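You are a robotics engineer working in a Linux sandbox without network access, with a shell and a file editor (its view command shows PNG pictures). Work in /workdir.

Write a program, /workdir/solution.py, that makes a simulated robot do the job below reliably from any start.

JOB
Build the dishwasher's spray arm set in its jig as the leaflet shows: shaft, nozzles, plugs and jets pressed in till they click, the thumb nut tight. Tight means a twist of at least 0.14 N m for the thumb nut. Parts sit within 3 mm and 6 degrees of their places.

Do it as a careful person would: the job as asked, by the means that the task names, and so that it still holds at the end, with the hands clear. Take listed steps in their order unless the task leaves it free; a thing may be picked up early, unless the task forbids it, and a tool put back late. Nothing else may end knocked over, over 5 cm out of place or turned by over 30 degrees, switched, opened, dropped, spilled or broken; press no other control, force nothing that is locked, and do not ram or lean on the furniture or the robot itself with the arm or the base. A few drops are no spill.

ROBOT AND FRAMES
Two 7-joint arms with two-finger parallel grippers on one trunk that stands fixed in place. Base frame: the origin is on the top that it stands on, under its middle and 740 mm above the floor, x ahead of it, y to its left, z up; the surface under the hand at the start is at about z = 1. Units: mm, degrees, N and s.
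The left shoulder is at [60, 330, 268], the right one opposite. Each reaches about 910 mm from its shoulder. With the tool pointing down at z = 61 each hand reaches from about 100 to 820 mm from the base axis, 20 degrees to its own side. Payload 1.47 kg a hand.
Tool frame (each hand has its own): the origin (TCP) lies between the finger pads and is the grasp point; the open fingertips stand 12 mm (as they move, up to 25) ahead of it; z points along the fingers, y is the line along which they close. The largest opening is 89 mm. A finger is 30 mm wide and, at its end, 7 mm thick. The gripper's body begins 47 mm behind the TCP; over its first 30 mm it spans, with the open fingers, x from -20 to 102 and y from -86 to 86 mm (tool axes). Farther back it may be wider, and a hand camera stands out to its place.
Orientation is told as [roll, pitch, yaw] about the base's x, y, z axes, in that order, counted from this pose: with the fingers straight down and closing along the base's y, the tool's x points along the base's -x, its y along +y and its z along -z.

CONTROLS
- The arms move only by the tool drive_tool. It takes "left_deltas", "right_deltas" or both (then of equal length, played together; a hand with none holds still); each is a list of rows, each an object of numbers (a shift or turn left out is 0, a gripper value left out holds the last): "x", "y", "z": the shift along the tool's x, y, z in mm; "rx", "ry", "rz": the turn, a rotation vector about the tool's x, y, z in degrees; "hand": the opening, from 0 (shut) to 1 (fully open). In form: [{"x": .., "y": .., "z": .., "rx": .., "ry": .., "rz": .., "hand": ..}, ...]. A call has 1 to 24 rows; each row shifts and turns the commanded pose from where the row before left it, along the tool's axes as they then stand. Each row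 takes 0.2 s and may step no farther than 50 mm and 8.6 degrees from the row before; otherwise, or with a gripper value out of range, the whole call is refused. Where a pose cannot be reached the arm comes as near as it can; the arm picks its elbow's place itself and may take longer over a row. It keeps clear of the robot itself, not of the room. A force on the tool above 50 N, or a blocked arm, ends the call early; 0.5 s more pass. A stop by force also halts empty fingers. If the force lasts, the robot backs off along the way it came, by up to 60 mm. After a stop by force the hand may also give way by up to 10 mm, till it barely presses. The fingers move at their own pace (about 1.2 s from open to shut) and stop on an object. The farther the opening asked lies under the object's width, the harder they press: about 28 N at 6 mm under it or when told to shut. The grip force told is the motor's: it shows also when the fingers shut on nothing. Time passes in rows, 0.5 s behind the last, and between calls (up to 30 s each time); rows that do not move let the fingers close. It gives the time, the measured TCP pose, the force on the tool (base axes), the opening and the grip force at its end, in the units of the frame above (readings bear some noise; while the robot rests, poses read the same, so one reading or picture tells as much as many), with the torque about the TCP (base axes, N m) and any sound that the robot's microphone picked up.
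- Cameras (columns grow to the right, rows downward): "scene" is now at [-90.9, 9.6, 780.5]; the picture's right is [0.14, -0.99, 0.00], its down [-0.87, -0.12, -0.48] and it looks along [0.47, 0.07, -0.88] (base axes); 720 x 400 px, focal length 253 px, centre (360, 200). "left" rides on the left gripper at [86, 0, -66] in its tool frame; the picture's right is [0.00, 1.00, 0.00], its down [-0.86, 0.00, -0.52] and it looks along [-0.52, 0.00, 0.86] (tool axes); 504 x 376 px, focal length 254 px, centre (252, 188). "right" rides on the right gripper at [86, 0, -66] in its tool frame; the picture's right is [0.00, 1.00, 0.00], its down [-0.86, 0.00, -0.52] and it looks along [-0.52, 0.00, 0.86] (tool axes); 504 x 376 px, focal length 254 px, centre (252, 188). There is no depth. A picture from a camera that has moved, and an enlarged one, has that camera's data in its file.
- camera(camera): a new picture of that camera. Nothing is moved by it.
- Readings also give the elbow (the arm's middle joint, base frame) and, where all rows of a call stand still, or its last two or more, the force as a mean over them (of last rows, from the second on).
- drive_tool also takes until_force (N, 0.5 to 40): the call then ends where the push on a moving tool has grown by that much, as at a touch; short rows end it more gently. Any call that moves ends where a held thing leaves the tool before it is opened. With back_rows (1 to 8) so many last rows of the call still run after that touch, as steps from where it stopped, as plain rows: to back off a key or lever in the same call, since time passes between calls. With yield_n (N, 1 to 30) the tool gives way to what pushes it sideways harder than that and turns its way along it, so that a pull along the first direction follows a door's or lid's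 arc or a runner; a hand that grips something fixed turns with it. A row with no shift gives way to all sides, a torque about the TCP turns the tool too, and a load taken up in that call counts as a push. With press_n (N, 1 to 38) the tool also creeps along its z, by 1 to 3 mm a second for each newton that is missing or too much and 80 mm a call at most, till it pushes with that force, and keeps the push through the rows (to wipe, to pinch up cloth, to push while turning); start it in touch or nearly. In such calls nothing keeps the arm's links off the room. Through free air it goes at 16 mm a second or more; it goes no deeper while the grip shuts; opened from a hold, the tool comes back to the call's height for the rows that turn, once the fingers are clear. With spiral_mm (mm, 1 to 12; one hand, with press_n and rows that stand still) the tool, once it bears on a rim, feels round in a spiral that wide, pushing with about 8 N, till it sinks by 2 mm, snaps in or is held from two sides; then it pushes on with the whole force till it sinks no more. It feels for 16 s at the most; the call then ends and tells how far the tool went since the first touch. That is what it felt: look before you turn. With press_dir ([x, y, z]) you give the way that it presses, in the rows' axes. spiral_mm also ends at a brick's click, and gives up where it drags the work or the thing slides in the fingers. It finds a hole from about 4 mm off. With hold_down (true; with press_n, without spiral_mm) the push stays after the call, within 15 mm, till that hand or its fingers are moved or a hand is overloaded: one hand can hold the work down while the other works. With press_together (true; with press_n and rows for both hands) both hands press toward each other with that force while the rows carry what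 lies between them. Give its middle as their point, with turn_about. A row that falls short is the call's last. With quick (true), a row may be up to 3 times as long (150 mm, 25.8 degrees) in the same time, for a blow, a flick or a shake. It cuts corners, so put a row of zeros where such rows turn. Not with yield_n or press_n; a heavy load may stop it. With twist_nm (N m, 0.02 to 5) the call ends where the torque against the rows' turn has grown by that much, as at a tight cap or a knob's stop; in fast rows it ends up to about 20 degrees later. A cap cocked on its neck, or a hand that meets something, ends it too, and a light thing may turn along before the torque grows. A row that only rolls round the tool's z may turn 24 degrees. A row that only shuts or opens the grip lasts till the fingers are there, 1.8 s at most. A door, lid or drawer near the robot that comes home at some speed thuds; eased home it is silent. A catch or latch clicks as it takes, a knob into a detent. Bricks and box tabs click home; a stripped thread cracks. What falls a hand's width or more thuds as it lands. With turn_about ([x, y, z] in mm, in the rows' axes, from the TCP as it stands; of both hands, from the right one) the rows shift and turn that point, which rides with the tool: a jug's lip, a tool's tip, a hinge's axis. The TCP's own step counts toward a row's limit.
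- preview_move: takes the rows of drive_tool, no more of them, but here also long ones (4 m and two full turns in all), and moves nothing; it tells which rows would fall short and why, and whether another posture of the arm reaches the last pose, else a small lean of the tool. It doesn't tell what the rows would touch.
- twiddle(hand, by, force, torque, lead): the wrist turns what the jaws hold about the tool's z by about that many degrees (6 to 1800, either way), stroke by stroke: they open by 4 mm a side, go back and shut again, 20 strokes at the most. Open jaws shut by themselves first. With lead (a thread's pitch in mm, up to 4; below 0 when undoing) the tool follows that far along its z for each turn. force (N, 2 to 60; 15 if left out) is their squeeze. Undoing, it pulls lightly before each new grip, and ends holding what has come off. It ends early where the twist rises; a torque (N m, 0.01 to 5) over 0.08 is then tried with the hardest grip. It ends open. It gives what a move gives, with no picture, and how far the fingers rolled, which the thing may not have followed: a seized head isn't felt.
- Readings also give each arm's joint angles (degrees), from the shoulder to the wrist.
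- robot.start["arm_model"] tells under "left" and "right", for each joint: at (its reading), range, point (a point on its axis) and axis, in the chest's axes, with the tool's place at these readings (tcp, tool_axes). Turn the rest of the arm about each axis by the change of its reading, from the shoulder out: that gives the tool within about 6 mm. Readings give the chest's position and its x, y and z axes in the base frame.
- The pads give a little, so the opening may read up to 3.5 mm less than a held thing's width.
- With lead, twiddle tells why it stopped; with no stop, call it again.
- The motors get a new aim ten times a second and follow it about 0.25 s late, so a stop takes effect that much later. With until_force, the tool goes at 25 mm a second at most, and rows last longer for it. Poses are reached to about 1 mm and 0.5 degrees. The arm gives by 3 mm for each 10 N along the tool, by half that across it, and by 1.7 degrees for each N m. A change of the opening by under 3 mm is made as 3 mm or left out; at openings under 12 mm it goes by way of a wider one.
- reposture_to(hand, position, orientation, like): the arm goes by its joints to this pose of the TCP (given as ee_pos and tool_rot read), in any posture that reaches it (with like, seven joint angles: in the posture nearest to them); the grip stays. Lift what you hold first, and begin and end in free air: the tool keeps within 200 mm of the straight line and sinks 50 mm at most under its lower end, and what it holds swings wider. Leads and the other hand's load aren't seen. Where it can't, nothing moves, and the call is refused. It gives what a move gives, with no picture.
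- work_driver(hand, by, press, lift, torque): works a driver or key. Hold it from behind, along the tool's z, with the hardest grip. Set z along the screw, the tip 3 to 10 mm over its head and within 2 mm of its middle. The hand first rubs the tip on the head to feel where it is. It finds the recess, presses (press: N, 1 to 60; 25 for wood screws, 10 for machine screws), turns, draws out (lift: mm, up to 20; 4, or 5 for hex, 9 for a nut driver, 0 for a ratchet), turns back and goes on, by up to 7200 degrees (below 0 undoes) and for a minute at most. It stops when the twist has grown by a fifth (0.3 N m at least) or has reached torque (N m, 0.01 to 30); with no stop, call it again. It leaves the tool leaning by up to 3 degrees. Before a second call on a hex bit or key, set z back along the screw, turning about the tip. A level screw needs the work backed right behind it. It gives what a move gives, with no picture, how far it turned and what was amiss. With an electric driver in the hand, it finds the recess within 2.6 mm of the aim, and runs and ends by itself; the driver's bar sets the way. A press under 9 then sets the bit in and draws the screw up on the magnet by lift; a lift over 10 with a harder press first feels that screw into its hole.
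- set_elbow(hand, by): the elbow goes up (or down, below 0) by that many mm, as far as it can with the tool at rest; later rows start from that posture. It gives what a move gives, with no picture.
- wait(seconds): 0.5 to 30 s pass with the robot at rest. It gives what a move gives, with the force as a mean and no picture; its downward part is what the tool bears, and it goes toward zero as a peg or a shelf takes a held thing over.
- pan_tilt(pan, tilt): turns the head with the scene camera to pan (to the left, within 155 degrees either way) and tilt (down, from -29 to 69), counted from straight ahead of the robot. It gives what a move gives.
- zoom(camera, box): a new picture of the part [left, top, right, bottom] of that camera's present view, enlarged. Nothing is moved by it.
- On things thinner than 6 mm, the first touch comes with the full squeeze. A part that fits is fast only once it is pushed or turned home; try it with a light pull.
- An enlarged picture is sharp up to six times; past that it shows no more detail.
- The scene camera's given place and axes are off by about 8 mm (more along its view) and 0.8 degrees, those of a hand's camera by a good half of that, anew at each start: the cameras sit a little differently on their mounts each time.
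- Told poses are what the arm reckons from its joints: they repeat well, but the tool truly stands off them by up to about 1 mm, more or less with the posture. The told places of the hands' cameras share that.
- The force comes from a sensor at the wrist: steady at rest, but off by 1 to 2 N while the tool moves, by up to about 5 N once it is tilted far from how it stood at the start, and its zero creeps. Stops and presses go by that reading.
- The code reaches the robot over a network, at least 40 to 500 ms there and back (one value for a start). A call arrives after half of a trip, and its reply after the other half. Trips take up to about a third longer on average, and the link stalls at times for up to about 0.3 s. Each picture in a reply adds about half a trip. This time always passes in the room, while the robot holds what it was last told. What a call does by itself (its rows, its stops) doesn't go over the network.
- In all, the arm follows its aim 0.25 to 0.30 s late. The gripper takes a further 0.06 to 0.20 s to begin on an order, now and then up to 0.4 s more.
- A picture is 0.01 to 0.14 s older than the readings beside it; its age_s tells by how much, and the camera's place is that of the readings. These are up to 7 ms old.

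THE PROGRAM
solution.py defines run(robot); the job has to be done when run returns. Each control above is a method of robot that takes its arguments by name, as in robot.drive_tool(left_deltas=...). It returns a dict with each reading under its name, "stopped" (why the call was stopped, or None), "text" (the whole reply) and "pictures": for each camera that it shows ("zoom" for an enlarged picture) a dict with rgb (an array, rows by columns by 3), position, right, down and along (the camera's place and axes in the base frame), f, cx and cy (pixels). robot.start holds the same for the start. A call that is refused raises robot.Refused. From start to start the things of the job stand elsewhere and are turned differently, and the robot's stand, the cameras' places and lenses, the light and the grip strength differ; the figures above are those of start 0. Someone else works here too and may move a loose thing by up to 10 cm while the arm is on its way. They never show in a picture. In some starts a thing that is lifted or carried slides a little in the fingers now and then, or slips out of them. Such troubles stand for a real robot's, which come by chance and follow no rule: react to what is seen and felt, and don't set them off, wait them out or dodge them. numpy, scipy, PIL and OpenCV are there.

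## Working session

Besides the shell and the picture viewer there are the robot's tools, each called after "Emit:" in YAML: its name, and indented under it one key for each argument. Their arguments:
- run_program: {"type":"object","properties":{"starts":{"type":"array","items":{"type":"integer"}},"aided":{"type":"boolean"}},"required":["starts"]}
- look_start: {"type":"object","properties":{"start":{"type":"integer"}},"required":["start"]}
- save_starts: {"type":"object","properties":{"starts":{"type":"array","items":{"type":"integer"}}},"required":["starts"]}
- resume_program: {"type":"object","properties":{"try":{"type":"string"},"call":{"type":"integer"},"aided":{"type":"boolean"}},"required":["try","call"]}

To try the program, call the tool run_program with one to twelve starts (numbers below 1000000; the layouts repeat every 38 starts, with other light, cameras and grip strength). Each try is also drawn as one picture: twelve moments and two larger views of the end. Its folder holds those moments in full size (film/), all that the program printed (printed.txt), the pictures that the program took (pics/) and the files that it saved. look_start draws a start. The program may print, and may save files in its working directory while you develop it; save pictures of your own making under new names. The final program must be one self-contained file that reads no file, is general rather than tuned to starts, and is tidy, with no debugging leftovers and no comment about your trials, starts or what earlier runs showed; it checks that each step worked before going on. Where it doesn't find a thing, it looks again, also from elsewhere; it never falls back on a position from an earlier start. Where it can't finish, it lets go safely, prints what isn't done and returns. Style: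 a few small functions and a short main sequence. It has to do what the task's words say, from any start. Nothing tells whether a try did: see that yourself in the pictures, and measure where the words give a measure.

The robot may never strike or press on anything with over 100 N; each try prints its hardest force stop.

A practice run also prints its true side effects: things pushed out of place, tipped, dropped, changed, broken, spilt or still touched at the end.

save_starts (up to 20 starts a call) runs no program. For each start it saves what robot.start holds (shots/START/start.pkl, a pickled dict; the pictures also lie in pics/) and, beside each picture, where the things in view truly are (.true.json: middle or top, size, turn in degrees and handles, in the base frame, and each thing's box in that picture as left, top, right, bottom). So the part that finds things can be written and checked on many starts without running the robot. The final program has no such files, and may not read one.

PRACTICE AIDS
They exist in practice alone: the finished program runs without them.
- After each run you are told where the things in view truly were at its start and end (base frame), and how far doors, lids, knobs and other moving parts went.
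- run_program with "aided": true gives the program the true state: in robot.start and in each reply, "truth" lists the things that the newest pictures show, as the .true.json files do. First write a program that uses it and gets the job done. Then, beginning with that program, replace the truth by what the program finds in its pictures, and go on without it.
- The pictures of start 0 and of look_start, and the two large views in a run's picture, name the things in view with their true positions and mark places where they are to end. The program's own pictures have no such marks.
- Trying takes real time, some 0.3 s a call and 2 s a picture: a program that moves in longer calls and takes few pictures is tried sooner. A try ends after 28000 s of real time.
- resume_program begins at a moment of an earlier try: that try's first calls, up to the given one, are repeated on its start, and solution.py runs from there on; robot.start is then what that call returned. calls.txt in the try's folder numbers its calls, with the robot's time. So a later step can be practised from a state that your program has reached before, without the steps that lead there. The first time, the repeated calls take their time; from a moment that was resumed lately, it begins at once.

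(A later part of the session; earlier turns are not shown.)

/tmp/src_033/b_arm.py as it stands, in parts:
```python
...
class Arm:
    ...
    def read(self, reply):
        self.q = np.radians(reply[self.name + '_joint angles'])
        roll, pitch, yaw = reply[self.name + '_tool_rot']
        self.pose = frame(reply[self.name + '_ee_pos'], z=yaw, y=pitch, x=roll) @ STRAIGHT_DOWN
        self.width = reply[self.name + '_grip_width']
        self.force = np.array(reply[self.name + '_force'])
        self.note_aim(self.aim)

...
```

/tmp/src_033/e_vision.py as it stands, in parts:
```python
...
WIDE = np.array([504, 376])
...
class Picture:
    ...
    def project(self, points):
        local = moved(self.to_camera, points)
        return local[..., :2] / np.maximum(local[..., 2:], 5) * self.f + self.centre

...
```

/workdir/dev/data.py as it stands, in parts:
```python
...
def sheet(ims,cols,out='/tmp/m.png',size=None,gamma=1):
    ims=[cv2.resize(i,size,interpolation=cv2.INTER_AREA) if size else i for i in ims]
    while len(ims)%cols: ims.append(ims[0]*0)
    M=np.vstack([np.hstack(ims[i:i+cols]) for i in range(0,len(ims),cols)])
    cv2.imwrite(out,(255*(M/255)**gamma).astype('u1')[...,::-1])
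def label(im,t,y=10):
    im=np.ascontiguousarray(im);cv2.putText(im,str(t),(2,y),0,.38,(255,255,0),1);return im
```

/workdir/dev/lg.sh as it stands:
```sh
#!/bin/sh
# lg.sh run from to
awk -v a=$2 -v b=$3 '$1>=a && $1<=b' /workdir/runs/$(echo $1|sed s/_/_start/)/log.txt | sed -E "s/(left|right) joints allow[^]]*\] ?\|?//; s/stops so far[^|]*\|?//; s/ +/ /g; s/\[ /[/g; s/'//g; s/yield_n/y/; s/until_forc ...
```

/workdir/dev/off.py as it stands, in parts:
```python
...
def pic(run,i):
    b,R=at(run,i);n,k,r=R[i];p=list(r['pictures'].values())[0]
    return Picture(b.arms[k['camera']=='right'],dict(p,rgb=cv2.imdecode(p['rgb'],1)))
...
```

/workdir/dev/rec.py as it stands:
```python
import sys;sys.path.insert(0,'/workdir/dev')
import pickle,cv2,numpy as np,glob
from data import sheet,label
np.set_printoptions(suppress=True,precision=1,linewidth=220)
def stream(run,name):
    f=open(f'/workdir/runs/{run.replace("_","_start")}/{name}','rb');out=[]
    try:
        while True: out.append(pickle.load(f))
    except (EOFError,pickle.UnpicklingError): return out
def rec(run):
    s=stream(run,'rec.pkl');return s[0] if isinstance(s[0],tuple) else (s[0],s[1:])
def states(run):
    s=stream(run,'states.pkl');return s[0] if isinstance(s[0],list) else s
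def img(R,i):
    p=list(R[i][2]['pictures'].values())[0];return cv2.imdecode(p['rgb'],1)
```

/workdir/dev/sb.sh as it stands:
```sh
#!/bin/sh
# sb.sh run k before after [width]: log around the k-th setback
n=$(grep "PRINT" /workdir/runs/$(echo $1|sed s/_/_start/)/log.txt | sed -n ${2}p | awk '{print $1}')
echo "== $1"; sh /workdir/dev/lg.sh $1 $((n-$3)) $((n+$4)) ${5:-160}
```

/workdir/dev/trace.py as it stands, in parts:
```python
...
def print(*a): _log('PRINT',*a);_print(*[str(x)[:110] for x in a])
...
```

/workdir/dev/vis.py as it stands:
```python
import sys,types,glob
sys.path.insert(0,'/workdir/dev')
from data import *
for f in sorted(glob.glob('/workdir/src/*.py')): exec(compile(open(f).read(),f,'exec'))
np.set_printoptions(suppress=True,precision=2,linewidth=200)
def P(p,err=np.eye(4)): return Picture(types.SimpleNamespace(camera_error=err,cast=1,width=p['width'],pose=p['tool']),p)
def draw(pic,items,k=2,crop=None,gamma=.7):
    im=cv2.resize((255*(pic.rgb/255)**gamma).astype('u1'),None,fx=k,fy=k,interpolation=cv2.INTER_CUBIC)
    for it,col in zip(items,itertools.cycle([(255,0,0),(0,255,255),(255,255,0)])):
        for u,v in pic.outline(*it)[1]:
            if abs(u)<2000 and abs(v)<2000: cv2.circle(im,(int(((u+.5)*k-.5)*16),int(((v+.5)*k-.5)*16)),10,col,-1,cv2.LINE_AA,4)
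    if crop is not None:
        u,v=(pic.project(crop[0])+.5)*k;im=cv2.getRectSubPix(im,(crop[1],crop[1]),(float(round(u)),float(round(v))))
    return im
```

Emit:
run_program:
  starts: [37,40,43,53,65,55,89,52,70,45,46,62]
  aided: true

```text
start 37: the program ran to its end; ended at 1355 s after 685 calls; force stops 0; side effects: none; picture: runs/033_start37/film.png
truly, at the start (base frame, mm): seal ring middle [591.0, -316.0, 4.0], turned -75.0 degrees; bearing bush middle [481.0, -274.0, 7.0], turned 3.0 degrees; spacer sleeve middle [356.0, -237.0, 14.0], turned -18.0 degrees; wash arm middle [273.0, 46.0, 12.0], turned -90.0 degrees; rinse arm middle [487.0, -6.0, 10.0], turned -91.0 degrees; arm shaft middle [606.0, -249.0, 62.0], turned -39.0 degrees; flush plug middle [565.0, 442.0, 11.0], turned 162.0 degrees; wash nozzle middle [427.0, 279.0, 13.0], turned 20.0 degrees; wash nozzle middle [438.0, 89.0, 13.0], turned -158.0 degrees; wash nozzle middle [440.0, 236.0, 13.0], turned 156.0 degrees; rinse jet middle [524.0, -411.0, 13.0], turned 86.0 degrees; rinse jet middle [360.0, -307.0, 13.0], turned 46.0 degrees; leaflet middle [646.0, 30.0, 133.0], turned -90.0 degrees; spray arm jig middle [369.0, 30.0, 55.0], turned -90.0 degrees; jet holder middle [380.0, -362.0, 10.0], turned -90.0 degrees; nozzle holder middle [379.0, 350.0, 10.0], turned -90.0 degrees
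truly, at the end (base frame, mm): bearing bush middle [369.0, 31.0, 117.0], turned 27.0 degrees; spacer sleeve middle [370.0, 31.0, 84.0], turned -33.0 degrees; wash arm middle [369.0, 29.0, 62.0], turned -90.0 degrees; rinse arm middle [369.0, 29.0, 104.0], turned -90.0 degrees; arm shaft middle [369.0, 30.0, 76.0], turned 0.0 degrees; wash nozzle middle [368.0, 75.0, 75.0], turned 142.0 degrees; wash nozzle middle [369.0, -15.0, 75.0], turned 82.0 degrees; thumb nut middle [369.0, 30.0, 132.0], turned -20.0 degrees
real 3087 cpu 234 MB 296

start 40: the program ran to its end; ended at 1567 s after 691 calls; force stops 0; side effects: none; picture: runs/033_start40/film.png
truly, at the start (base frame, mm): seal ring middle [218.0, -20.0, 6.0], turned -76.0 degrees; bearing bush middle [622.0, 51.0, 5.0], turned -67.0 degrees; bearing bush middle [462.0, -116.0, 7.0], turned -53.0 degrees; spacer sleeve middle [272.0, 24.0, 14.0], turned 100.0 degrees; wash arm middle [284.0, 303.0, 12.0], turned -90.0 degrees; rinse arm middle [471.0, 343.0, 10.0], turned 92.0 degrees; arm shaft middle [133.0, 209.0, 62.0], turned 111.0 degrees; flush plug middle [297.0, 619.0, 13.0], turned 63.0 degrees; wash nozzle middle [534.0, 634.0, 13.0], turned -134.0 degrees; rinse jet middle [489.0, 76.0, 13.0], turned -121.0 degrees; rinse jet middle [602.0, 115.0, 11.0], turned 42.0 degrees; thumb nut middle [515.0, -67.0, 11.0], turned -85.0 degrees; spray arm jig middle [369.0, 330.0, 55.0], turned -90.0 degrees; leaflet middle [650.0, 360.0, 133.0], turned -90.0 degrees; nozzle holder middle [398.0, 676.0, 10.0], turned -109.0 degrees; jet holder middle [380.0, -62.0, 10.0], turned -90.0 degrees
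truly, at the end (base frame, mm): bearing bush middle [369.0, 330.0, 117.0], turned -38.0 degrees; spacer sleeve middle [369.0, 330.0, 84.0], turned 177.0 degrees; wash arm middle [369.0, 329.0, 62.0], turned -90.0 degrees; rinse arm middle [368.0, 330.0, 104.0], turned 90.0 degrees; arm shaft middle [369.0, 330.0, 76.0], turned 179.0 degrees; flush plug middle [368.0, 496.0, 75.0], turned 0.0 degrees; flush plug middle [369.0, 162.0, 75.0], turned -128.0 degrees; wash nozzle middle [368.0, 414.0, 75.0], turned 98.0 degrees; wash nozzle middle [369.0, 244.0, 75.0], turned -13.0 degrees; wash nozzle middle [368.0, 374.0, 75.0], turned -63.0 degrees; wash nozzle middle [368.0, 454.0, 75.0], turned -156.0 degrees; wash nozzle middle [369.0, 284.0, 75.0], turned 24.0 degrees; wash nozzle middle [369.0, 204.0, 75.0], turned -135.0 degrees; rinse jet middle [368.0, 405.0, 115.0], turned 19.0 degrees; thumb nut middle [369.0, 330.0, 132.0], turned 21.0 degrees
real 3356 cpu 229 MB 366

start 43: the program ran to its end; ended at 1416 s after 666 calls; force stops 0; side effects: none; picture: runs/033_start43/film.png
truly, at the start (base frame, mm): seal ring middle [549.0, -376.0, 5.0], turned -56.0 degrees; bearing bush middle [456.0, -270.0, 7.0], turned 6.0 degrees; bearing bush middle [215.0, -282.0, 7.0], turned -73.0 degrees; spacer sleeve middle [191.0, -226.0, 12.0], turned 4.0 degrees; wash arm middle [214.0, 24.0, 12.0], turned 78.0 degrees; rinse arm middle [471.0, 31.0, 10.0], turned -91.0 degrees; arm shaft middle [387.0, -269.0, 64.0], turned -55.0 degrees; flush plug middle [558.0, 436.0, 11.0], turned 108.0 degrees; flush plug middle [316.0, 443.0, 13.0], turned 173.0 degrees; wash nozzle middle [559.0, 323.0, 11.0], turned -99.0 degrees; wash nozzle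 middle [579.0, 287.0, 11.0], turned -31.0 degrees; wash nozzle middle [390.0, 429.0, 13.0], turned 7.0 degrees; wash nozzle middle [203.0, 414.0, 11.0], turned 96.0 degrees; wash nozzle middle [264.0, 290.0, 13.0], turned 91.0 degrees; wash nozzle middle [274.0, 253.0, 13.0], turned 171.0 degrees; rinse jet middle [604.0, -245.0, 11.0], turned 9.0 degrees
truly, at the end (base frame, mm): bearing bush middle [369.0, 30.0, 117.0], turned 18.0 degrees; spacer sleeve middle [369.0, 30.0, 84.0], turned 3.0 degrees; wash arm middle [369.0, 29.0, 62.0], turned 90.0 degrees; rinse arm middle [369.0, 29.0, 104.0], turned -90.0 degrees; arm shaft middle [369.0, 30.0, 76.0], turned 0.0 degrees; flush plug middle [368.0, 196.0, 75.0], turned 32.0 degrees; flush plug middle [369.0, -138.0, 75.0], turned 99.0 degrees; wash nozzle middle [369.0, -56.0, 75.0], turned 171.0 degrees; wash nozzle middle [368.0, 154.0, 75.0], turned 94.0 degrees; wash nozzle middle [368.0, 114.0, 75.0], turned -84.0 degrees; wash nozzle middle [369.0, -96.0, 75.0], turned 154.0 degrees; wash nozzle middle [368.0, 74.0, 75.0], turned 92.0 degrees; wash nozzle middle [369.0, -16.0, 75.0], turned 111.0 degrees; rinse jet middle [369.0, 104.0, 115.0], turned -135.0 degrees; rinse jet middle [369.0, -136.0, 115.0], turned 83.0 degrees; thumb nut middle [369.0, 30.0, 132.0], turned 12.0 degrees
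Setback: no arm reaches there
real 3130 cpu 194 MB 291

start 53: the program ran to its end; ended at 1402 s after 713 calls; force stops 0; side effects: none; picture: runs/033_start53/film.png
truly, at the start (base frame, mm): seal ring middle [525.0, -183.0, 6.0], turned -170.0 degrees; bearing bush middle [106.0, -261.0, 5.0], turned 100.0 degrees; bearing bush middle [267.0, -162.0, 7.0], turned 77.0 degrees; spacer sleeve middle [236.0, -85.0, 14.0], turned -167.0 degrees; wash arm middle [221.0, 141.0, 12.0], turned 71.0 degrees; rinse arm middle [465.0, 39.0, 10.0], turned -91.0 degrees; arm shaft middle [473.0, -244.0, 64.0], turned -25.0 degrees; flush plug middle [343.0, 334.0, 13.0], turned 177.0 degrees; flush plug middle [533.0, 527.0, 11.0], turned 85.0 degrees; wash nozzle middle [514.0, 250.0, 13.0], turned 5.0 degrees; wash nozzle middle [529.0, 436.0, 13.0], turned -83.0 degrees; wash nozzle middle [525.0, 284.0, 13.0], turned -13.0 degrees; wash nozzle middle [400.0, 491.0, 10.0], turned 180.0 degrees; wash nozzle middle [457.0, 337.0, 13.0], turned -33.0 degrees; rinse jet middle [422.0, -233.0, 13.0], turned -140.0 degrees; rinse jet middle [585.0, -185.0, 11.0], turned 13.0 degrees
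truly, at the end (base frame, mm): bearing bush middle [369.0, 80.0, 117.0], turned -80.0 degrees; spacer sleeve middle [370.0, 80.0, 84.0], turned 178.0 degrees; wash arm middle [369.0, 79.0, 62.0], turned 90.0 degrees; rinse arm middle [369.0, 80.0, 104.0], turned -90.0 degrees; arm shaft middle [369.0, 80.0, 76.0], turned 0.0 degrees; flush plug middle [368.0, 246.0, 75.0], turned 168.0 degrees; flush plug middle [369.0, -88.0, 75.0], turned 11.0 degrees; wash nozzle middle [369.0, -46.0, 75.0], turned -55.0 degrees; wash nozzle middle [369.0, -6.0, 75.0], turned -13.0 degrees; wash nozzle middle [369.0, 35.0, 75.0], turned -93.0 degrees; rinse jet middle [369.0, 5.0, 115.0], turned -140.0 degrees; rinse jet middle [368.0, 155.0, 115.0], turned 88.0 degrees; rinse jet middle [368.0, 245.0, 115.0], turned -153.0 degrees; rinse jet middle [369.0, -85.0, 115.0], turned 54.0 degrees; thumb nut middle [369.0, 80.0, 132.0], turned 140.0 degrees
Setback: the plug is not where it was seen
real 3288 cpu 264 MB 292

start 65: the program ran to its end; ended at 1633 s after 728 calls; force stops 0; side effects: none; picture: runs/033_start65/film.png
truly, at the start (base frame, mm): seal ring middle [519.0, -437.0, 6.0], turned -21.0 degrees; bearing bush middle [209.0, -141.0, 7.0], turned -9.0 degrees; bearing bush middle [568.0, -387.0, 5.0], turned -173.0 degrees; spacer sleeve middle [499.0, -320.0, 14.0], turned 89.0 degrees; wash arm middle [277.0, 28.0, 12.0], turned -90.0 degrees; rinse arm middle [464.0, -7.0, 10.0], turned -87.0 degrees; arm shaft middle [147.0, -205.0, 62.0], turned -17.0 degrees; flush plug middle [426.0, 247.0, 13.0], turned 11.0 degrees; flush plug middle [126.0, 243.0, 11.0], turned -177.0 degrees; wash nozzle middle [517.0, 198.0, 13.0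], turned -32.0 degrees; wash nozzle middle [558.0, 312.0, 11.0], turned 17.0 degrees; wash nozzle middle [523.0, 18.0, 13.0], turned -6.0 degrees; rinse jet middle [405.0, -242.0, 13.0], turned 19.0 degrees; rinse jet middle [270.0, -278.0, 13.0], turned 54.0 degrees; rinse jet middle [443.0, -436.0, 13.0], turned -146.0 degrees; rinse jet middle [323.0, -271.0, 13.0], turned 56.0 degrees
truly, at the end (base frame, mm): bearing bush middle [369.0, 30.0, 117.0], turned -128.0 degrees; spacer sleeve middle [369.0, 30.0, 84.0], turned 90.0 degrees; wash arm middle [369.0, 29.0, 62.0], turned -90.0 degrees; rinse arm middle [369.0, 29.0, 104.0], turned -90.0 degrees; arm shaft middle [369.0, 30.0, 76.0], turned 180.0 degrees; wash nozzle middle [369.0, -56.0, 75.0], turned -176.0 degrees; wash nozzle middle [369.0, -16.0, 75.0], turned -92.0 degrees; wash nozzle middle [369.0, -96.0, 75.0], turned -8.0 degrees; rinse jet middle [369.0, -46.0, 115.0], turned 50.0 degrees; rinse jet middle [368.0, 104.0, 115.0], turned 114.0 degrees; rinse jet middle [368.0, 194.0, 115.0], turned -146.0 degrees; rinse jet middle [369.0, -136.0, 115.0], turned 40.0 degrees; thumb nut middle [369.0, 30.0, 132.0], turned -50.0 degrees
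Setback: the fingers missed the seal ring
Setback: the plug is not where it was seen
real 3538 cpu 267 MB 294

start 55: the program ran to its end; ended at 1762 s after 820 calls; force stops 0; side effects: none; picture: runs/033_start55/film.png
truly, at the start (base frame, mm): seal ring middle [564.0, -135.0, 4.0], turned 180.0 degrees; bearing bush middle [536.0, -199.0, 5.0], turned -132.0 degrees; bearing bush middle [118.0, 112.0, 5.0], turned 165.0 degrees; spacer sleeve middle [157.0, 43.0, 14.0], turned 76.0 degrees; wash arm middle [211.0, 180.0, 12.0], turned -90.0 degrees; rinse arm middle [437.0, 135.0, 10.0], turned -92.0 degrees; arm shaft middle [224.0, -114.0, 64.0], turned -15.0 degrees; flush plug middle [343.0, 613.0, 11.0], turned 64.0 degrees; flush plug middle [476.0, 441.0, 13.0], turned 52.0 degrees; wash nozzle middle [510.0, 530.0, 11.0], turned 16.0 degrees; wash nozzle middle [538.0, 594.0, 11.0], turned 48.0 degrees; wash nozzle middle [461.0, 545.0, 13.0], turned 158.0 degrees; wash nozzle middle [387.0, 334.0, 13.0], turned -47.0 degrees; wash nozzle middle [555.0, 478.0, 11.0], turned 161.0 degrees; rinse jet middle [155.0, -106.0, 11.0], turned 150.0 degrees; rinse jet middle [472.0, -200.0, 13.0], turned 147.0 degrees
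truly, at the end (base frame, mm): bearing bush middle [319.0, 180.0, 117.0], turned -88.0 degrees; spacer sleeve middle [320.0, 180.0, 84.0], turned 105.0 degrees; wash arm middle [319.0, 181.0, 62.0], turned -90.0 degrees; rinse arm middle [319.0, 181.0, 104.0], turned -90.0 degrees; arm shaft middle [319.0, 180.0, 76.0], turned -1.0 degrees; flush plug middle [318.0, 348.0, 75.0], turned -11.0 degrees; flush plug middle [320.0, 14.0, 75.0], turned 7.0 degrees; wash nozzle middle [320.0, 56.0, 75.0], turned -58.0 degrees; wash nozzle middle [319.0, 226.0, 75.0], turned 162.0 degrees; rinse jet middle [318.0, 346.0, 115.0], turned -79.0 degrees; rinse jet middle [318.0, 256.0, 115.0], turned -152.0 degrees; rinse jet middle [319.0, 16.0, 115.0], turned 174.0 degrees; thumb nut middle [319.0, 180.0, 132.0], turned 23.0 degrees
Setback: the wash arm sits askew in the fingers
Setback: the wash arm slipped out of the fingers
Setback: the wash arm is not in its seat
real 3814 cpu 305 MB 369

start 89: the program ran to its end; ended at 1439 s after 695 calls; force stops 0; side effects: none; picture: runs/033_start89/film.png
truly, at the start (base frame, mm): seal ring middle [120.0, -187.0, 4.0], turned 14.0 degrees; bearing bush middle [416.0, -406.0, 7.0], turned 74.0 degrees; bearing bush middle [275.0, -284.0, 7.0], turned -77.0 degrees; spacer sleeve middle [108.0, -70.0, 12.0], turned 80.0 degrees; wash arm middle [227.0, 50.0, 12.0], turned -88.0 degrees; rinse arm middle [401.0, -4.0, 10.0], turned -88.0 degrees; arm shaft middle [229.0, -231.0, 64.0], turned 178.0 degrees; flush plug middle [201.0, 281.0, 13.0], turned -145.0 degrees; flush plug middle [563.0, 343.0, 11.0], turned -83.0 degrees; wash nozzle middle [474.0, 470.0, 11.0], turned -145.0 degrees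; wash nozzle middle [511.0, 345.0, 8.0], turned 89.0 degrees; wash nozzle middle [480.0, 291.0, 13.0], turned 126.0 degrees; wash nozzle middle [442.0, 275.0, 13.0], turned 20.0 degrees; wash nozzle middle [560.0, 427.0, 11.0], turned 135.0 degrees; wash nozzle middle [148.0, 333.0, 11.0], turned -144.0 degrees; rinse jet middle [340.0, -255.0, 13.0], turned -126.0 degrees
truly, at the end (base frame, mm): bearing bush middle [320.0, 30.0, 117.0], turned 72.0 degrees; spacer sleeve middle [319.0, 30.0, 84.0], turned 154.0 degrees; wash arm middle [320.0, 30.0, 62.0], turned -90.0 degrees; rinse arm middle [319.0, 29.0, 104.0], turned -90.0 degrees; arm shaft middle [319.0, 30.0, 76.0], turned -180.0 degrees; flush plug middle [319.0, -137.0, 75.0], turned 109.0 degrees; wash nozzle middle [320.0, 75.0, 75.0], turned 66.0 degrees; wash nozzle middle [320.0, -15.0, 75.0], turned -55.0 degrees; rinse jet middle [320.0, 194.0, 115.0], turned 15.0 degrees; thumb nut middle [319.0, 30.0, 132.0], turned -63.0 degrees
Setback: the fingers missed the jet
real 3165 cpu 230 MB 376

start 52: the program ran to its end; ended at 1568 s after 875 calls; force stops 0; side effects: none; picture: runs/033_start52/film.png
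truly, at the start (base frame, mm): seal ring middle [198.0, -177.0, 5.0], turned 36.0 degrees; bearing bush middle [120.0, -98.0, 5.0], turned 105.0 degrees; bearing bush middle [258.0, -157.0, 7.0], turned -80.0 degrees; spacer sleeve middle [323.0, -242.0, 14.0], turned 25.0 degrees; wash arm middle [192.0, 183.0, 11.0], turned 80.0 degrees; rinse arm middle [494.0, 33.0, 10.0], turned -96.0 degrees; arm shaft middle [563.0, -345.0, 63.0], turned -163.0 degrees; flush plug middle [386.0, 471.0, 11.0], turned 139.0 degrees; flush plug middle [283.0, 148.0, 13.0], turned -102.0 degrees; wash nozzle middle [295.0, 467.0, 11.0], turned -128.0 degrees; wash nozzle middle [433.0, 132.0, 13.0], turned -8.0 degrees; wash nozzle middle [329.0, 279.0, 13.0], turned -4.0 degrees; wash nozzle middle [601.0, 274.0, 11.0], turned 46.0 degrees; wash nozzle middle [298.0, 503.0, 11.0], turned -92.0 degrees; wash nozzle middle [504.0, 340.0, 13.0], turned 165.0 degrees; rinse jet middle [513.0, -305.0, 13.0], turned 44.0 degrees
truly, at the end (base frame, mm): seal ring middle [370.0, 29.0, 121.0], turned 97.0 degrees; bearing bush middle [120.0, -98.0, 5.0], turned 105.0 degrees; bearing bush middle [258.0, -157.0, 7.0], turned -80.0 degrees; spacer sleeve middle [323.0, -242.0, 14.0], turned 25.0 degrees; wash arm middle [192.0, 183.0, 11.0], turned 80.0 degrees; rinse arm middle [494.0, 33.0, 10.0], turned -96.0 degrees; arm shaft middle [369.0, 30.0, 76.0], turned -90.0 degrees; flush plug middle [386.0, 471.0, 11.0], turned 139.0 degrees; flush plug middle [283.0, 148.0, 13.0], turned -102.0 degrees; wash nozzle middle [295.0, 467.0, 11.0], turned -128.0 degrees; wash nozzle middle [433.0, 132.0, 13.0], turned -8.0 degrees; wash nozzle middle [329.0, 279.0, 13.0], turned -4.0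 degrees; wash nozzle middle [601.0, 274.0, 11.0], turned 46.0 degrees; wash nozzle middle [298.0, 503.0, 11.0], turned -92.0 degrees; wash nozzle middle [504.0, 340.0, 13.0], turned 165.0 degrees; rinse jet middle [513.0, -305.0, 13.0], turned 44.0 degrees
Setback: the seal ring is not in its seat
Setback: no seal ring was found
Not done: the seal ring and the parts after it are not mounted
real 3290 cpu 745 MB 294

start 70: the program ran to its end; ended at 1148 s after 612 calls; force stops 0; side effects: none; picture: runs/033_start70/film.png
truly, at the start (base frame, mm): seal ring middle [622.0, -42.0, 4.0], turned 172.0 degrees; bearing bush middle [203.0, 285.0, 6.0], turned 129.0 degrees; bearing bush middle [248.0, 6.0, 7.0], turned 84.0 degrees; spacer sleeve middle [151.0, 157.0, 12.0], turned 73.0 degrees; wash arm middle [261.0, 230.0, 12.0], turned -90.0 degrees; rinse arm middle [460.0, 205.0, 10.0], turned -93.0 degrees; arm shaft middle [128.0, 103.0, 62.0], turned -103.0 degrees; flush plug middle [590.0, 542.0, 11.0], turned -174.0 degrees; flush plug middle [297.0, 631.0, 13.0], turned 19.0 degrees; wash nozzle middle [150.0, 409.0, 11.0], turned 60.0 degrees; wash nozzle middle [376.0, 641.0, 13.0], turned -142.0 degrees; wash nozzle middle [146.0, 571.0, 11.0], turned 6.0 degrees; wash nozzle middle [244.0, 537.0, 13.0], turned 160.0 degrees; wash nozzle middle [219.0, 489.0, 13.0], turned 66.0 degrees; rinse jet middle [347.0, -57.0, 13.0], turned 9.0 degrees; rinse jet middle [509.0, -55.0, 13.0], turned -2.0 degrees
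truly, at the end (base frame, mm): bearing bush middle [369.0, 230.0, 117.0], turned 54.0 degrees; spacer sleeve middle [370.0, 230.0, 84.0], turned 162.0 degrees; wash arm middle [368.0, 231.0, 62.0], turned -90.0 degrees; rinse arm middle [369.0, 231.0, 104.0], turned -90.0 degrees; arm shaft middle [369.0, 230.0, 76.0], turned -91.0 degrees; flush plug middle [369.0, 64.0, 75.0], turned 141.0 degrees; flush plug middle [368.0, 398.0, 75.0], turned 4.0 degrees; wash nozzle middle [369.0, 186.0, 75.0], turned 23.0 degrees; wash nozzle middle [368.0, 276.0, 75.0], turned -46.0 degrees; wash nozzle middle [369.0, 106.0, 75.0], turned 143.0 degrees; wash nozzle middle [368.0, 356.0, 75.0], turned -69.0 degrees; wash nozzle middle [368.0, 316.0, 75.0], turned 115.0 degrees; wash nozzle middle [369.0, 146.0, 75.0], turned 51.0 degrees; rinse jet middle [369.0, 66.0, 115.0], turned 24.0 degrees; rinse jet middle [369.0, 156.0, 115.0], turned -33.0 degrees; rinse jet middle [368.0, 306.0, 115.0], turned 93.0 degrees
real 2838 cpu 182 MB 366

start 45: the program ran to its end; ended at 1317 s after 686 calls; force stops 0; side effects: none; picture: runs/033_start45/film.png
truly, at the start (base frame, mm): seal ring middle [197.0, -73.0, 4.0], turned -86.0 degrees; bearing bush middle [338.0, -347.0, 7.0], turned -152.0 degrees; bearing bush middle [522.0, -335.0, 7.0], turned 174.0 degrees; spacer sleeve middle [446.0, -347.0, 14.0], turned -35.0 degrees; wash arm middle [278.0, -101.0, 12.0], turned -93.0 degrees; rinse arm middle [471.0, -80.0, 10.0], turned -93.0 degrees; arm shaft middle [641.0, -369.0, 62.0], turned 103.0 degrees; flush plug middle [403.0, 374.0, 11.0], turned 71.0 degrees; flush plug middle [236.0, 159.0, 13.0], turned -118.0 degrees; wash nozzle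 middle [469.0, 166.0, 10.0], turned 70.0 degrees; wash nozzle middle [499.0, 188.0, 13.0], turned -61.0 degrees; wash nozzle middle [568.0, 196.0, 11.0], turned -163.0 degrees; rinse jet middle [406.0, -342.0, 13.0], turned 173.0 degrees; thumb nut middle [94.0, -174.0, 9.0], turned 101.0 degrees; nozzle holder middle [379.0, 250.0, 10.0], turned -90.0 degrees; spray arm jig middle [370.0, -70.0, 55.0], turned -90.0 degrees
truly, at the end (base frame, mm): bearing bush middle [370.0, -69.0, 117.0], turned -95.0 degrees; spacer sleeve middle [370.0, -70.0, 84.0], turned -35.0 degrees; wash arm middle [370.0, -71.0, 62.0], turned -90.0 degrees; rinse arm middle [369.0, -70.0, 104.0], turned -90.0 degrees; arm shaft middle [370.0, -70.0, 76.0], turned -179.0 degrees; wash nozzle middle [369.0, 54.0, 75.0], turned 101.0 degrees; wash nozzle middle [370.0, -116.0, 75.0], turned -138.0 degrees; wash nozzle middle [369.0, 14.0, 75.0], turned 86.0 degrees; wash nozzle middle [369.0, -25.0, 75.0], turned 154.0 degrees; wash nozzle middle [370.0, -156.0, 75.0], turned -177.0 degrees; rinse jet middle [369.0, 5.0, 115.0], turned -37.0 degrees; thumb nut middle [370.0, -70.0, 132.0], turned -123.0 degrees
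Setback: the fingers missed the seal ring
Setback: the nozzle did not find its way in
real 2978 cpu 216 MB 299

start 46: the program ran to its end; ended at 1331 s after 690 calls; force stops 0; side effects: none; picture: runs/033_start46/film.png
truly, at the start (base frame, mm): seal ring middle [455.0, -417.0, 6.0], turned 32.0 degrees; bearing bush middle [635.0, -233.0, 5.0], turned 35.0 degrees; bearing bush middle [449.0, -291.0, 7.0], turned -22.0 degrees; wash arm middle [267.0, 49.0, 12.0], turned -87.0 degrees; rinse arm middle [478.0, 56.0, 10.0], turned 81.0 degrees; arm shaft middle [271.0, -226.0, 64.0], turned 108.0 degrees; flush plug middle [475.0, 330.0, 12.0], turned 88.0 degrees; flush plug middle [594.0, 323.0, 11.0], turned -177.0 degrees; wash nozzle middle [599.0, 363.0, 11.0], turned -9.0 degrees; wash nozzle middle [572.0, 446.0, 11.0], turned -65.0 degrees; wash nozzle middle [524.0, 322.0, 13.0], turned -5.0 degrees; rinse jet middle [601.0, -297.0, 11.0], turned 158.0 degrees; rinse jet middle [301.0, -288.0, 13.0], turned 120.0 degrees; rinse jet middle [272.0, -172.0, 13.0], turned 108.0 degrees; thumb nut middle [183.0, -335.0, 9.0], turned -115.0 degrees; nozzle holder middle [363.0, 346.0, 10.0], turned -90.0 degrees
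truly, at the end (base frame, mm): bearing bush middle [369.0, 30.0, 117.0], turned -174.0 degrees; spacer sleeve middle [369.0, 30.0, 84.0], turned 169.0 degrees; wash arm middle [368.0, 31.0, 62.0], turned -90.0 degrees; rinse arm middle [369.0, 31.0, 104.0], turned 90.0 degrees; arm shaft middle [369.0, 30.0, 76.0], turned -180.0 degrees; flush plug middle [368.0, 198.0, 75.0], turned 73.0 degrees; flush plug middle [369.0, -136.0, 75.0], turned 168.0 degrees; wash nozzle middle [368.0, 76.0, 75.0], turned -94.0 degrees; wash nozzle middle [368.0, 116.0, 75.0], turned -39.0 degrees; wash nozzle middle [368.0, 156.0, 75.0], turned -110.0 degrees; wash nozzle middle [369.0, -14.0, 75.0], turned -50.0 degrees; thumb nut middle [369.0, 30.0, 132.0], turned -115.0 degrees
Setback: no arm reaches there
real 3033 cpu 230 MB 291

start 62: the program ran to its end; ended at 1463 s after 705 calls; force stops 0; side effects: none; picture: runs/033_start62/film.png
truly, at the start (base frame, mm): seal ring middle [320.0, -266.0, 6.0], turned -125.0 degrees; bearing bush middle [625.0, -270.0, 5.0], turned -16.0 degrees; bearing bush middle [486.0, -301.0, 7.0], turned -137.0 degrees; spacer sleeve middle [623.0, -349.0, 12.0], turned -19.0 degrees; wash arm middle [131.0, -61.0, 10.0], turned -88.0 degrees; rinse arm middle [443.0, 15.0, 10.0], turned -89.0 degrees; arm shaft middle [280.0, -168.0, 64.0], turned 86.0 degrees; flush plug middle [274.0, 159.0, 13.0], turned -100.0 degrees; flush plug middle [252.0, 288.0, 13.0], turned 96.0 degrees; wash nozzle middle [539.0, 283.0, 13.0], turned 65.0 degrees; wash nozzle middle [604.0, 294.0, 11.0], turned -143.0 degrees; rinse jet middle [426.0, -400.0, 7.0], turned 63.0 degrees; rinse jet middle [555.0, -335.0, 11.0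], turned -35.0 degrees; rinse jet middle [570.0, -253.0, 11.0], turned 32.0 degrees; thumb nut middle [384.0, -284.0, 11.0], turned -34.0 degrees; spray arm jig middle [369.0, 30.0, 55.0], turned -90.0 degrees
truly, at the end (base frame, mm): bearing bush middle [369.0, 30.0, 117.0], turned 44.0 degrees; spacer sleeve middle [369.0, 31.0, 84.0], turned 56.0 degrees; wash arm middle [369.0, 31.0, 62.0], turned -90.0 degrees; rinse arm middle [369.0, 30.0, 104.0], turned -90.0 degrees; arm shaft middle [369.0, 30.0, 76.0], turned 90.0 degrees; flush plug middle [368.0, -136.0, 75.0], turned -145.0 degrees; flush plug middle [369.0, 198.0, 75.0], turned 81.0 degrees; wash nozzle middle [368.0, -54.0, 75.0], turned -24.0 degrees; wash nozzle middle [369.0, 76.0, 75.0], turned 121.0 degrees; wash nozzle middle [368.0, -14.0, 75.0], turned 17.0 degrees; wash nozzle middle [368.0, -94.0, 75.0], turned -171.0 degrees; wash nozzle middle [369.0, 116.0, 75.0], turned -68.0 degrees; wash nozzle middle [369.0, 155.0, 75.0], turned -80.0 degrees; rinse jet middle [369.0, -135.0, 115.0], turned -16.0 degrees; rinse jet middle [369.0, -45.0, 115.0], turned 47.0 degrees; thumb nut middle [369.0, 30.0, 132.0], turned -26.0 degrees
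Setback: the fingers missed the nozzle
Setback: the rinse arm slipped out of the fingers
real 3097 cpu 238 MB 377
```

```bash
cd /workdir; sh dev/sb.sh 033_52 1 48 2 190; python3 - <<'E'
exec(open('/workdir/dev/off.py').read())
st,R=rec('033_52');last=None
for i,(n,k,r) in enumerate(R[:260]):
    for t in (r.get('truth') or []) if isinstance(r,dict) else []:
        if 'seal' in t['name'] and t!=last: print(i,n,t);last=t
E
```

```text
== 033_52
 467 895.4 drive r [371.2 27.1 116.4] [0.2 -1.1 120.8] F [3.2 -3.8 13.5] w 12.1 24 heard: snap
 468 896.9 SHOVE True [1 0 -2]119.4 [2 0 1]118.9 [1 0 5]118.9 [1 -1 8]118.4 [1 -1 12]118.2 [3 -4 14]116.4 [2 1 -2]116.4
 469 898.1 drive r [370.9 27. 116.7] [0.7 -1.3 120.9] F [-0.4 -0.2 -0.1] w 20.3 0 
 470 899.3 MOUNT seal ring (0.0, 0.0, 20.0)
 472 904.8 drive l [212.5 329.6 459.1] [0. -30.1 -180. ] F [1.2 0.7 -0.7] w 41.7 0 
 476 909.3 refresh left True seal ring[197 -178 4]t1 [-0.4 -1.6 0. ]
 478 913.2 drive l {uf: 8} [196.3 -178.4 26.8] [-0.1 -1. 60. ] F [-0.1 -0.4 -0.2] w 41.7 0 
 479 914.8 drive l [196.8 -178.8 27.2] [-0.2 -1. 60.1] F [1.1 -0.6 0.9] w 28.1 24 
 483 919.0 hold 0.69 [-0.4 0.1 -0. ] r[0.1 -1.4 0. ] at [-0.8 0.1 27.2]
 484 919.0 locate True 0.77 0.77 [-0.7 -0.2 0. ] r[0. 0. 0.] at [369.2 28.7 34. ]
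 485 920.4 home [369.3 28.6 61.2] now [369.4 27.8 173.9]
 486 921.9 drive l {uf: 6} [369.2 27.7 167.1] [0.3 1.4 120.3] F [0.3 -0.4 0.1] w 28.1 24 
 487 927.0 drive l {y: 1, uf: 7} [369.7 27.5 148.8] [-0.1 1.5 120.3] F [-0.2 0.1 0.6] w 28.1 24 st 23: FORCE
 488 928.1 drive l {y: 2, uf: 8} [370. 27.2 148.3] [-0.1 1.6 120.3] F [0.1 -0.1 0.2] w 28.1 24 st 3: FORCE
 489 929.4 drive l [370. 27.2 148.3] [-0.2 1.6 120.3] F [0.1 -0.4 0.1] w 35.9 0 
 491 933.0 drive l [368.6 28.7 208.2] [-0.1 1.6 120.2] F [0.3 -0.4 -0.1] w 88.9 0 
 493 934.8 locate True 0.82 0.82 [0.5 0.5 -0. ] r[0. 0. 0.] at [369.7 29.2 34. ]
 495 939.7 drive r [212.5 -329.9 459.6] [0.1 -30. -179.8] F [-0.1 -0.3 -0.6] w 88.9 0 
 497 941.9 locate True 0.75 0.76 [-0. 2.3 -0. ] r[0. 0. 0.] at [369.6 31.5 34. ]
 500 947.2 locate True 0.72 0.85 [0.1 -3.8 -0. ] r[0. 0. 0.] at [369.7 27.7 34. ]
 500 947.2 is_in False 0.25 [0. -0.6 0. ] r[0.1 0.1 -0. ]
 500 947.2 COMEDOWN
 501 949.5 drive l [369.3 -21.7 170. ] [0. -8.9 90. ] F [0.4 -0.4 -0.3] w 17.9 0 
 503 953.4 drive l {uf: 8} [369.1 27.3 153.1] [0.1 -0.3 90.2] F [-1.3 0.7 1.3] w 18.3 1 st 11: FORCE
 505 957.9 drive l [369.2 27.1 227.8] [0. -0.1 90.2] F [0.2 -0.3 -0.3] w 88.9 0 
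 507 959.8 locate True 0.78 0.78 [-1.6 0.8 -0. ] r[0. 0. 0.] at [368.2 28.4 34. ]
 509 962.5 locate True 0.69 0.69 [1.2 -0.3 -0. ] r[0. 0. 0.] at [369.3 28.2 34. ]
 511 965.1 locate True 0.75 0.75 [-0.8 0.1 -0. ] r[0. 0. 0.] at [368.5 28.3 34. ]
 511 965.1 is_in False 0.18 [-0.6 -0.6 0. ] r[-0. 0.1 -0. ]
 511 965.1 PRINT Setback: the seal ring is not in its seat
 513 968.4 SEARCH [368.6 -21.7 14. ] seal ring
0 reposture_to {'name': 'seal ring', 'centre': [198.0, -177.0, 5.0], 'size': [29.0, 28.0, 8.0], 'yaw': 36.0, 'tilt': 4, 'foot_top_z': [0.0, 10.0]}
```

```bash
cd /workdir && python3 - <<'E'
exec(open('/workdir/dev/off.py').read())
run='033_52';st,R=rec(run);last=None
for i,(n,k,r) in list(enumerate(R))[470:530]:
    for t in (r.get('truth') or []) if isinstance(r,dict) else []:
        if 'seal' in t['name'] and t!=last: print(i,n,t);last=t
print(R[486][2]['text'][-700:]);print(R[487][2]['stopped'],R[502][2]['stopped'])
ims=[]
for i in (482,483,492,496,499,506,508,510):
    if R[i][0]=='zoom': ims.append(label(pic(run,i).rgb.astype('u1'),i))
for i in range(512,875):
    if R[i][0]=='zoom' and len(ims)<12:
        p=pic(run,i);u=p.project(np.array([370,29,121.]))
        if (u>40).all() and (u<WIDE-40).all(): ims.append(label(p.rgb.astype('u1'),i))
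sheet(ims,4,size=(378,282))
E
for r in runs/03[123]_start*; do awk '/MOUNT seal/{f=1} /MOUNT bush/{f=0} f' $r/log.txt | grep "yield_n" | sed -E "s/ +/ /g; s/\[ /[/g" | awk -v r=${r#runs/} '{s=s" z="$12" "$19 ($0~/FORCE/?" STOP":"")} END{print r,s}'; done | tr -d ']' | awk '{printf "%-62s%s", $0, (NR%2? "":"\n")}'
```

```text
470 reposture_to {'name': 'seal ring', 'centre': [198.0, -177.0, 5.0], 'size': [29.0, 28.0, 8.0], 'yaw': 36.0, 'tilt': 4, 'foot_top_z': [0.0, 10.0]}
478 drive_tool {'name': 'seal ring', 'centre': [198.0, -178.0, 5.0], 'size': [29.0, 28.0, 8.0], 'yaw': 35.0, 'tilt': 5, 'foot_top_z': [0.0, 11.0]}
479 drive_tool {'name': 'seal ring', 'centre': [197.0, -178.0, 65.0], 'size': [29.0, 28.0, 8.0], 'yaw': 35.0, 'tilt': 5, 'foot_top_z': [60.0, 71.0]}
480 reposture_to {'name': 'seal ring', 'centre': [371.0, 29.0, 178.0], 'size': [29.0, 28.0, 8.0], 'yaw': 95.0, 'tilt': 5, 'foot_top_z': [173.0, 183.0]}
481 wait {'name': 'seal ring', 'centre': [370.0, 29.0, 177.0], 'size': [29.0, 28.0, 8.0], 'yaw': 95.0, 'tilt': 5, 'foot_top_z': [172.0, 183.0]}
484 drive_tool {'name': 'seal ring', 'centre': [370.0, 28.0, 152.0], 'size': [29.0, 28.0, 8.0], 'yaw': 95.0, 'tilt': 5, 'foot_top_z': [147.0, 157.0]}
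485 drive_tool {'name': 'seal ring', 'centre': [370.0, 28.0, 145.0], 'size': [29.0, 28.0, 8.0], 'yaw': 95.0, 'tilt': 5, 'foot_top_z': [140.0, 150.0]}
486 drive_tool {'name': 'seal ring', 'centre': [370.0, 28.0, 127.0], 'size': [29.0, 28.0, 8.0], 'yaw': 95.0, 'tilt': 5, 'foot_top_z': [122.0, 132.0]}
487 drive_tool {'name': 'seal ring', 'centre': [370.0, 28.0, 126.0], 'size': [29.0, 28.0, 8.0], 'yaw': 94.0, 'tilt': 7, 'foot_top_z': [120.0, 132.0]}
488 drive_tool {'name': 'seal ring', 'centre': [370.0, 29.0, 122.0], 'size': [29.0, 28.0, 8.0], 'yaw': 93.0, 'tilt': 22, 'foot_top_z': [111.0, 132.0]}
502 drive_tool {'name': 'seal ring', 'centre': [370.0, 29.0, 121.0], 'size': [29.0, 28.0, 8.0], 'yaw': 96.0, 'tilt': 20, 'foot_top_z': [113.0, 130.0]}
503 drive_tool {'name': 'seal ring', 'centre': [370.0, 29.0, 121.0], 'size': [29.0, 28.0, 8.0], 'yaw': 97.0, 'tilt': 19, 'foot_top_z': [113.0, 130.0]}
133.4, 0.1, 47.0, -15.6]
left_elbow: [91.1, 301.0, 563.0]
right_ee_pos: [212.5, -329.9, 459.7]
right_tool_rot: [0.1, -30.0, -179.8]
right_force: [0.3, -0.5, -0.4]
right_wrist_torque: [0.08, 0.06, -0.05]
right_grip_width: 20.3
right_grip_force: 0.2
right_joint angles: [0.3, -29.9, -0.1, 105.0, -0.1, 135.0, 0.0]
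right_elbow: [-41.0, -331.0, 547.9]
left joints allow a turn about the tool's z of: [160.0, -190.0]
chest position: [0.1, -0.1, 267.9]
chest axes: [[1.0, 0.0, 0.0], [0.0, 1.0, 0.0], [0.0, 0.0, 1.0]]
head pan, tilt: [5.3, 60.9]
stopped in row 23 (left hand): the force on the tool changed by as much as was asked; the commanded pose now lies on the row's line, as far along as the tool got
stopped in row 3 (left hand): the force on the tool changed by as much as was asked; the commanded pose now lies on the row's line, as far along as the tool got stopped in row 11 (left hand): the force on the tool changed by as much as was asked; the commanded pose now lies on the row's line, as far along as the tool got
031_start1  z=[-0.1 w z=[-0.1                                 031_start10  z=[0.1 w STOP z=[0.2 w STOP                      
031_start11  z=[-0.2  z=[-0.2                                 031_start12  z=[0. w STOP z=[0. w STOP                        
031_start14  z=[0. w STOP z=[0.1 w                            031_start15  z=[-0.1 w z=[-0.1 w                              
031_start16  z=[-0.1 w z=[0.                                  031_start17  z=[0. w z=[0. w                                  
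031_start19  z=[0.2 w STOP z=[-0.1 w                          031_start20  z=[0. w STOP z=[0. w STOP                        
031_start3  z=[-0.2 w STOP z=[-0.2 w STOP                     031_start5  z=[0.1 w z=[0.2 w                                 
032_start11  z=[-0.1 w z=[-0.1 w                              032_start14  z=[0.3 w STOP z=[0.3 w STOP                      
032_start23  z=[0.1 w STOP z=[0.1 w                           032_start25  z=[0. 0.4 z=[0. 0.7                              
032_start26  z=[0.3 w z=[0.3 w                                032_start28  z= 0.1 z=[0. w                                   
032_start33  z=[0.2 w z=[0.2 w                                032_start36  z=[0.1  z=[0.1                                   
032_start37  z=[0.3 w z=[0.3                                  032_start44  z=[0.3 w z=[0.3 w                                
032_start51  z=[-0.1 w STOP z=[-0.1 w STOP                    032_start56  z=[0. w z=[-0.1 w                                
033_start37  z=[-0.2 w z=[-0.1 w                              033_start40  z= 0. STOP z=[0.1 w                              
033_start43  z=[0. w z= 1.                                    033_start45  z=[0.1 0.3 z= -0.8                               
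033_start46  z= -0.2 z=[0.1 w                                 033_start52  z=[-0.1 w STOP z=[-0.1 w STOP                    
033_start53  z=[0. w z=[0. w                                  033_start55  z=[0.1 w z=[0.1 w                                
033_start62  z=[0.2  z=[0.1 w                                 033_start65  z= 0.8 STOP z=[0. w STOP                         
033_start70  z=[0.1 1.2 STOP z=[0. w STOP                     033_start89  z=[0. 0.1 z=[0. -0.1                             
```

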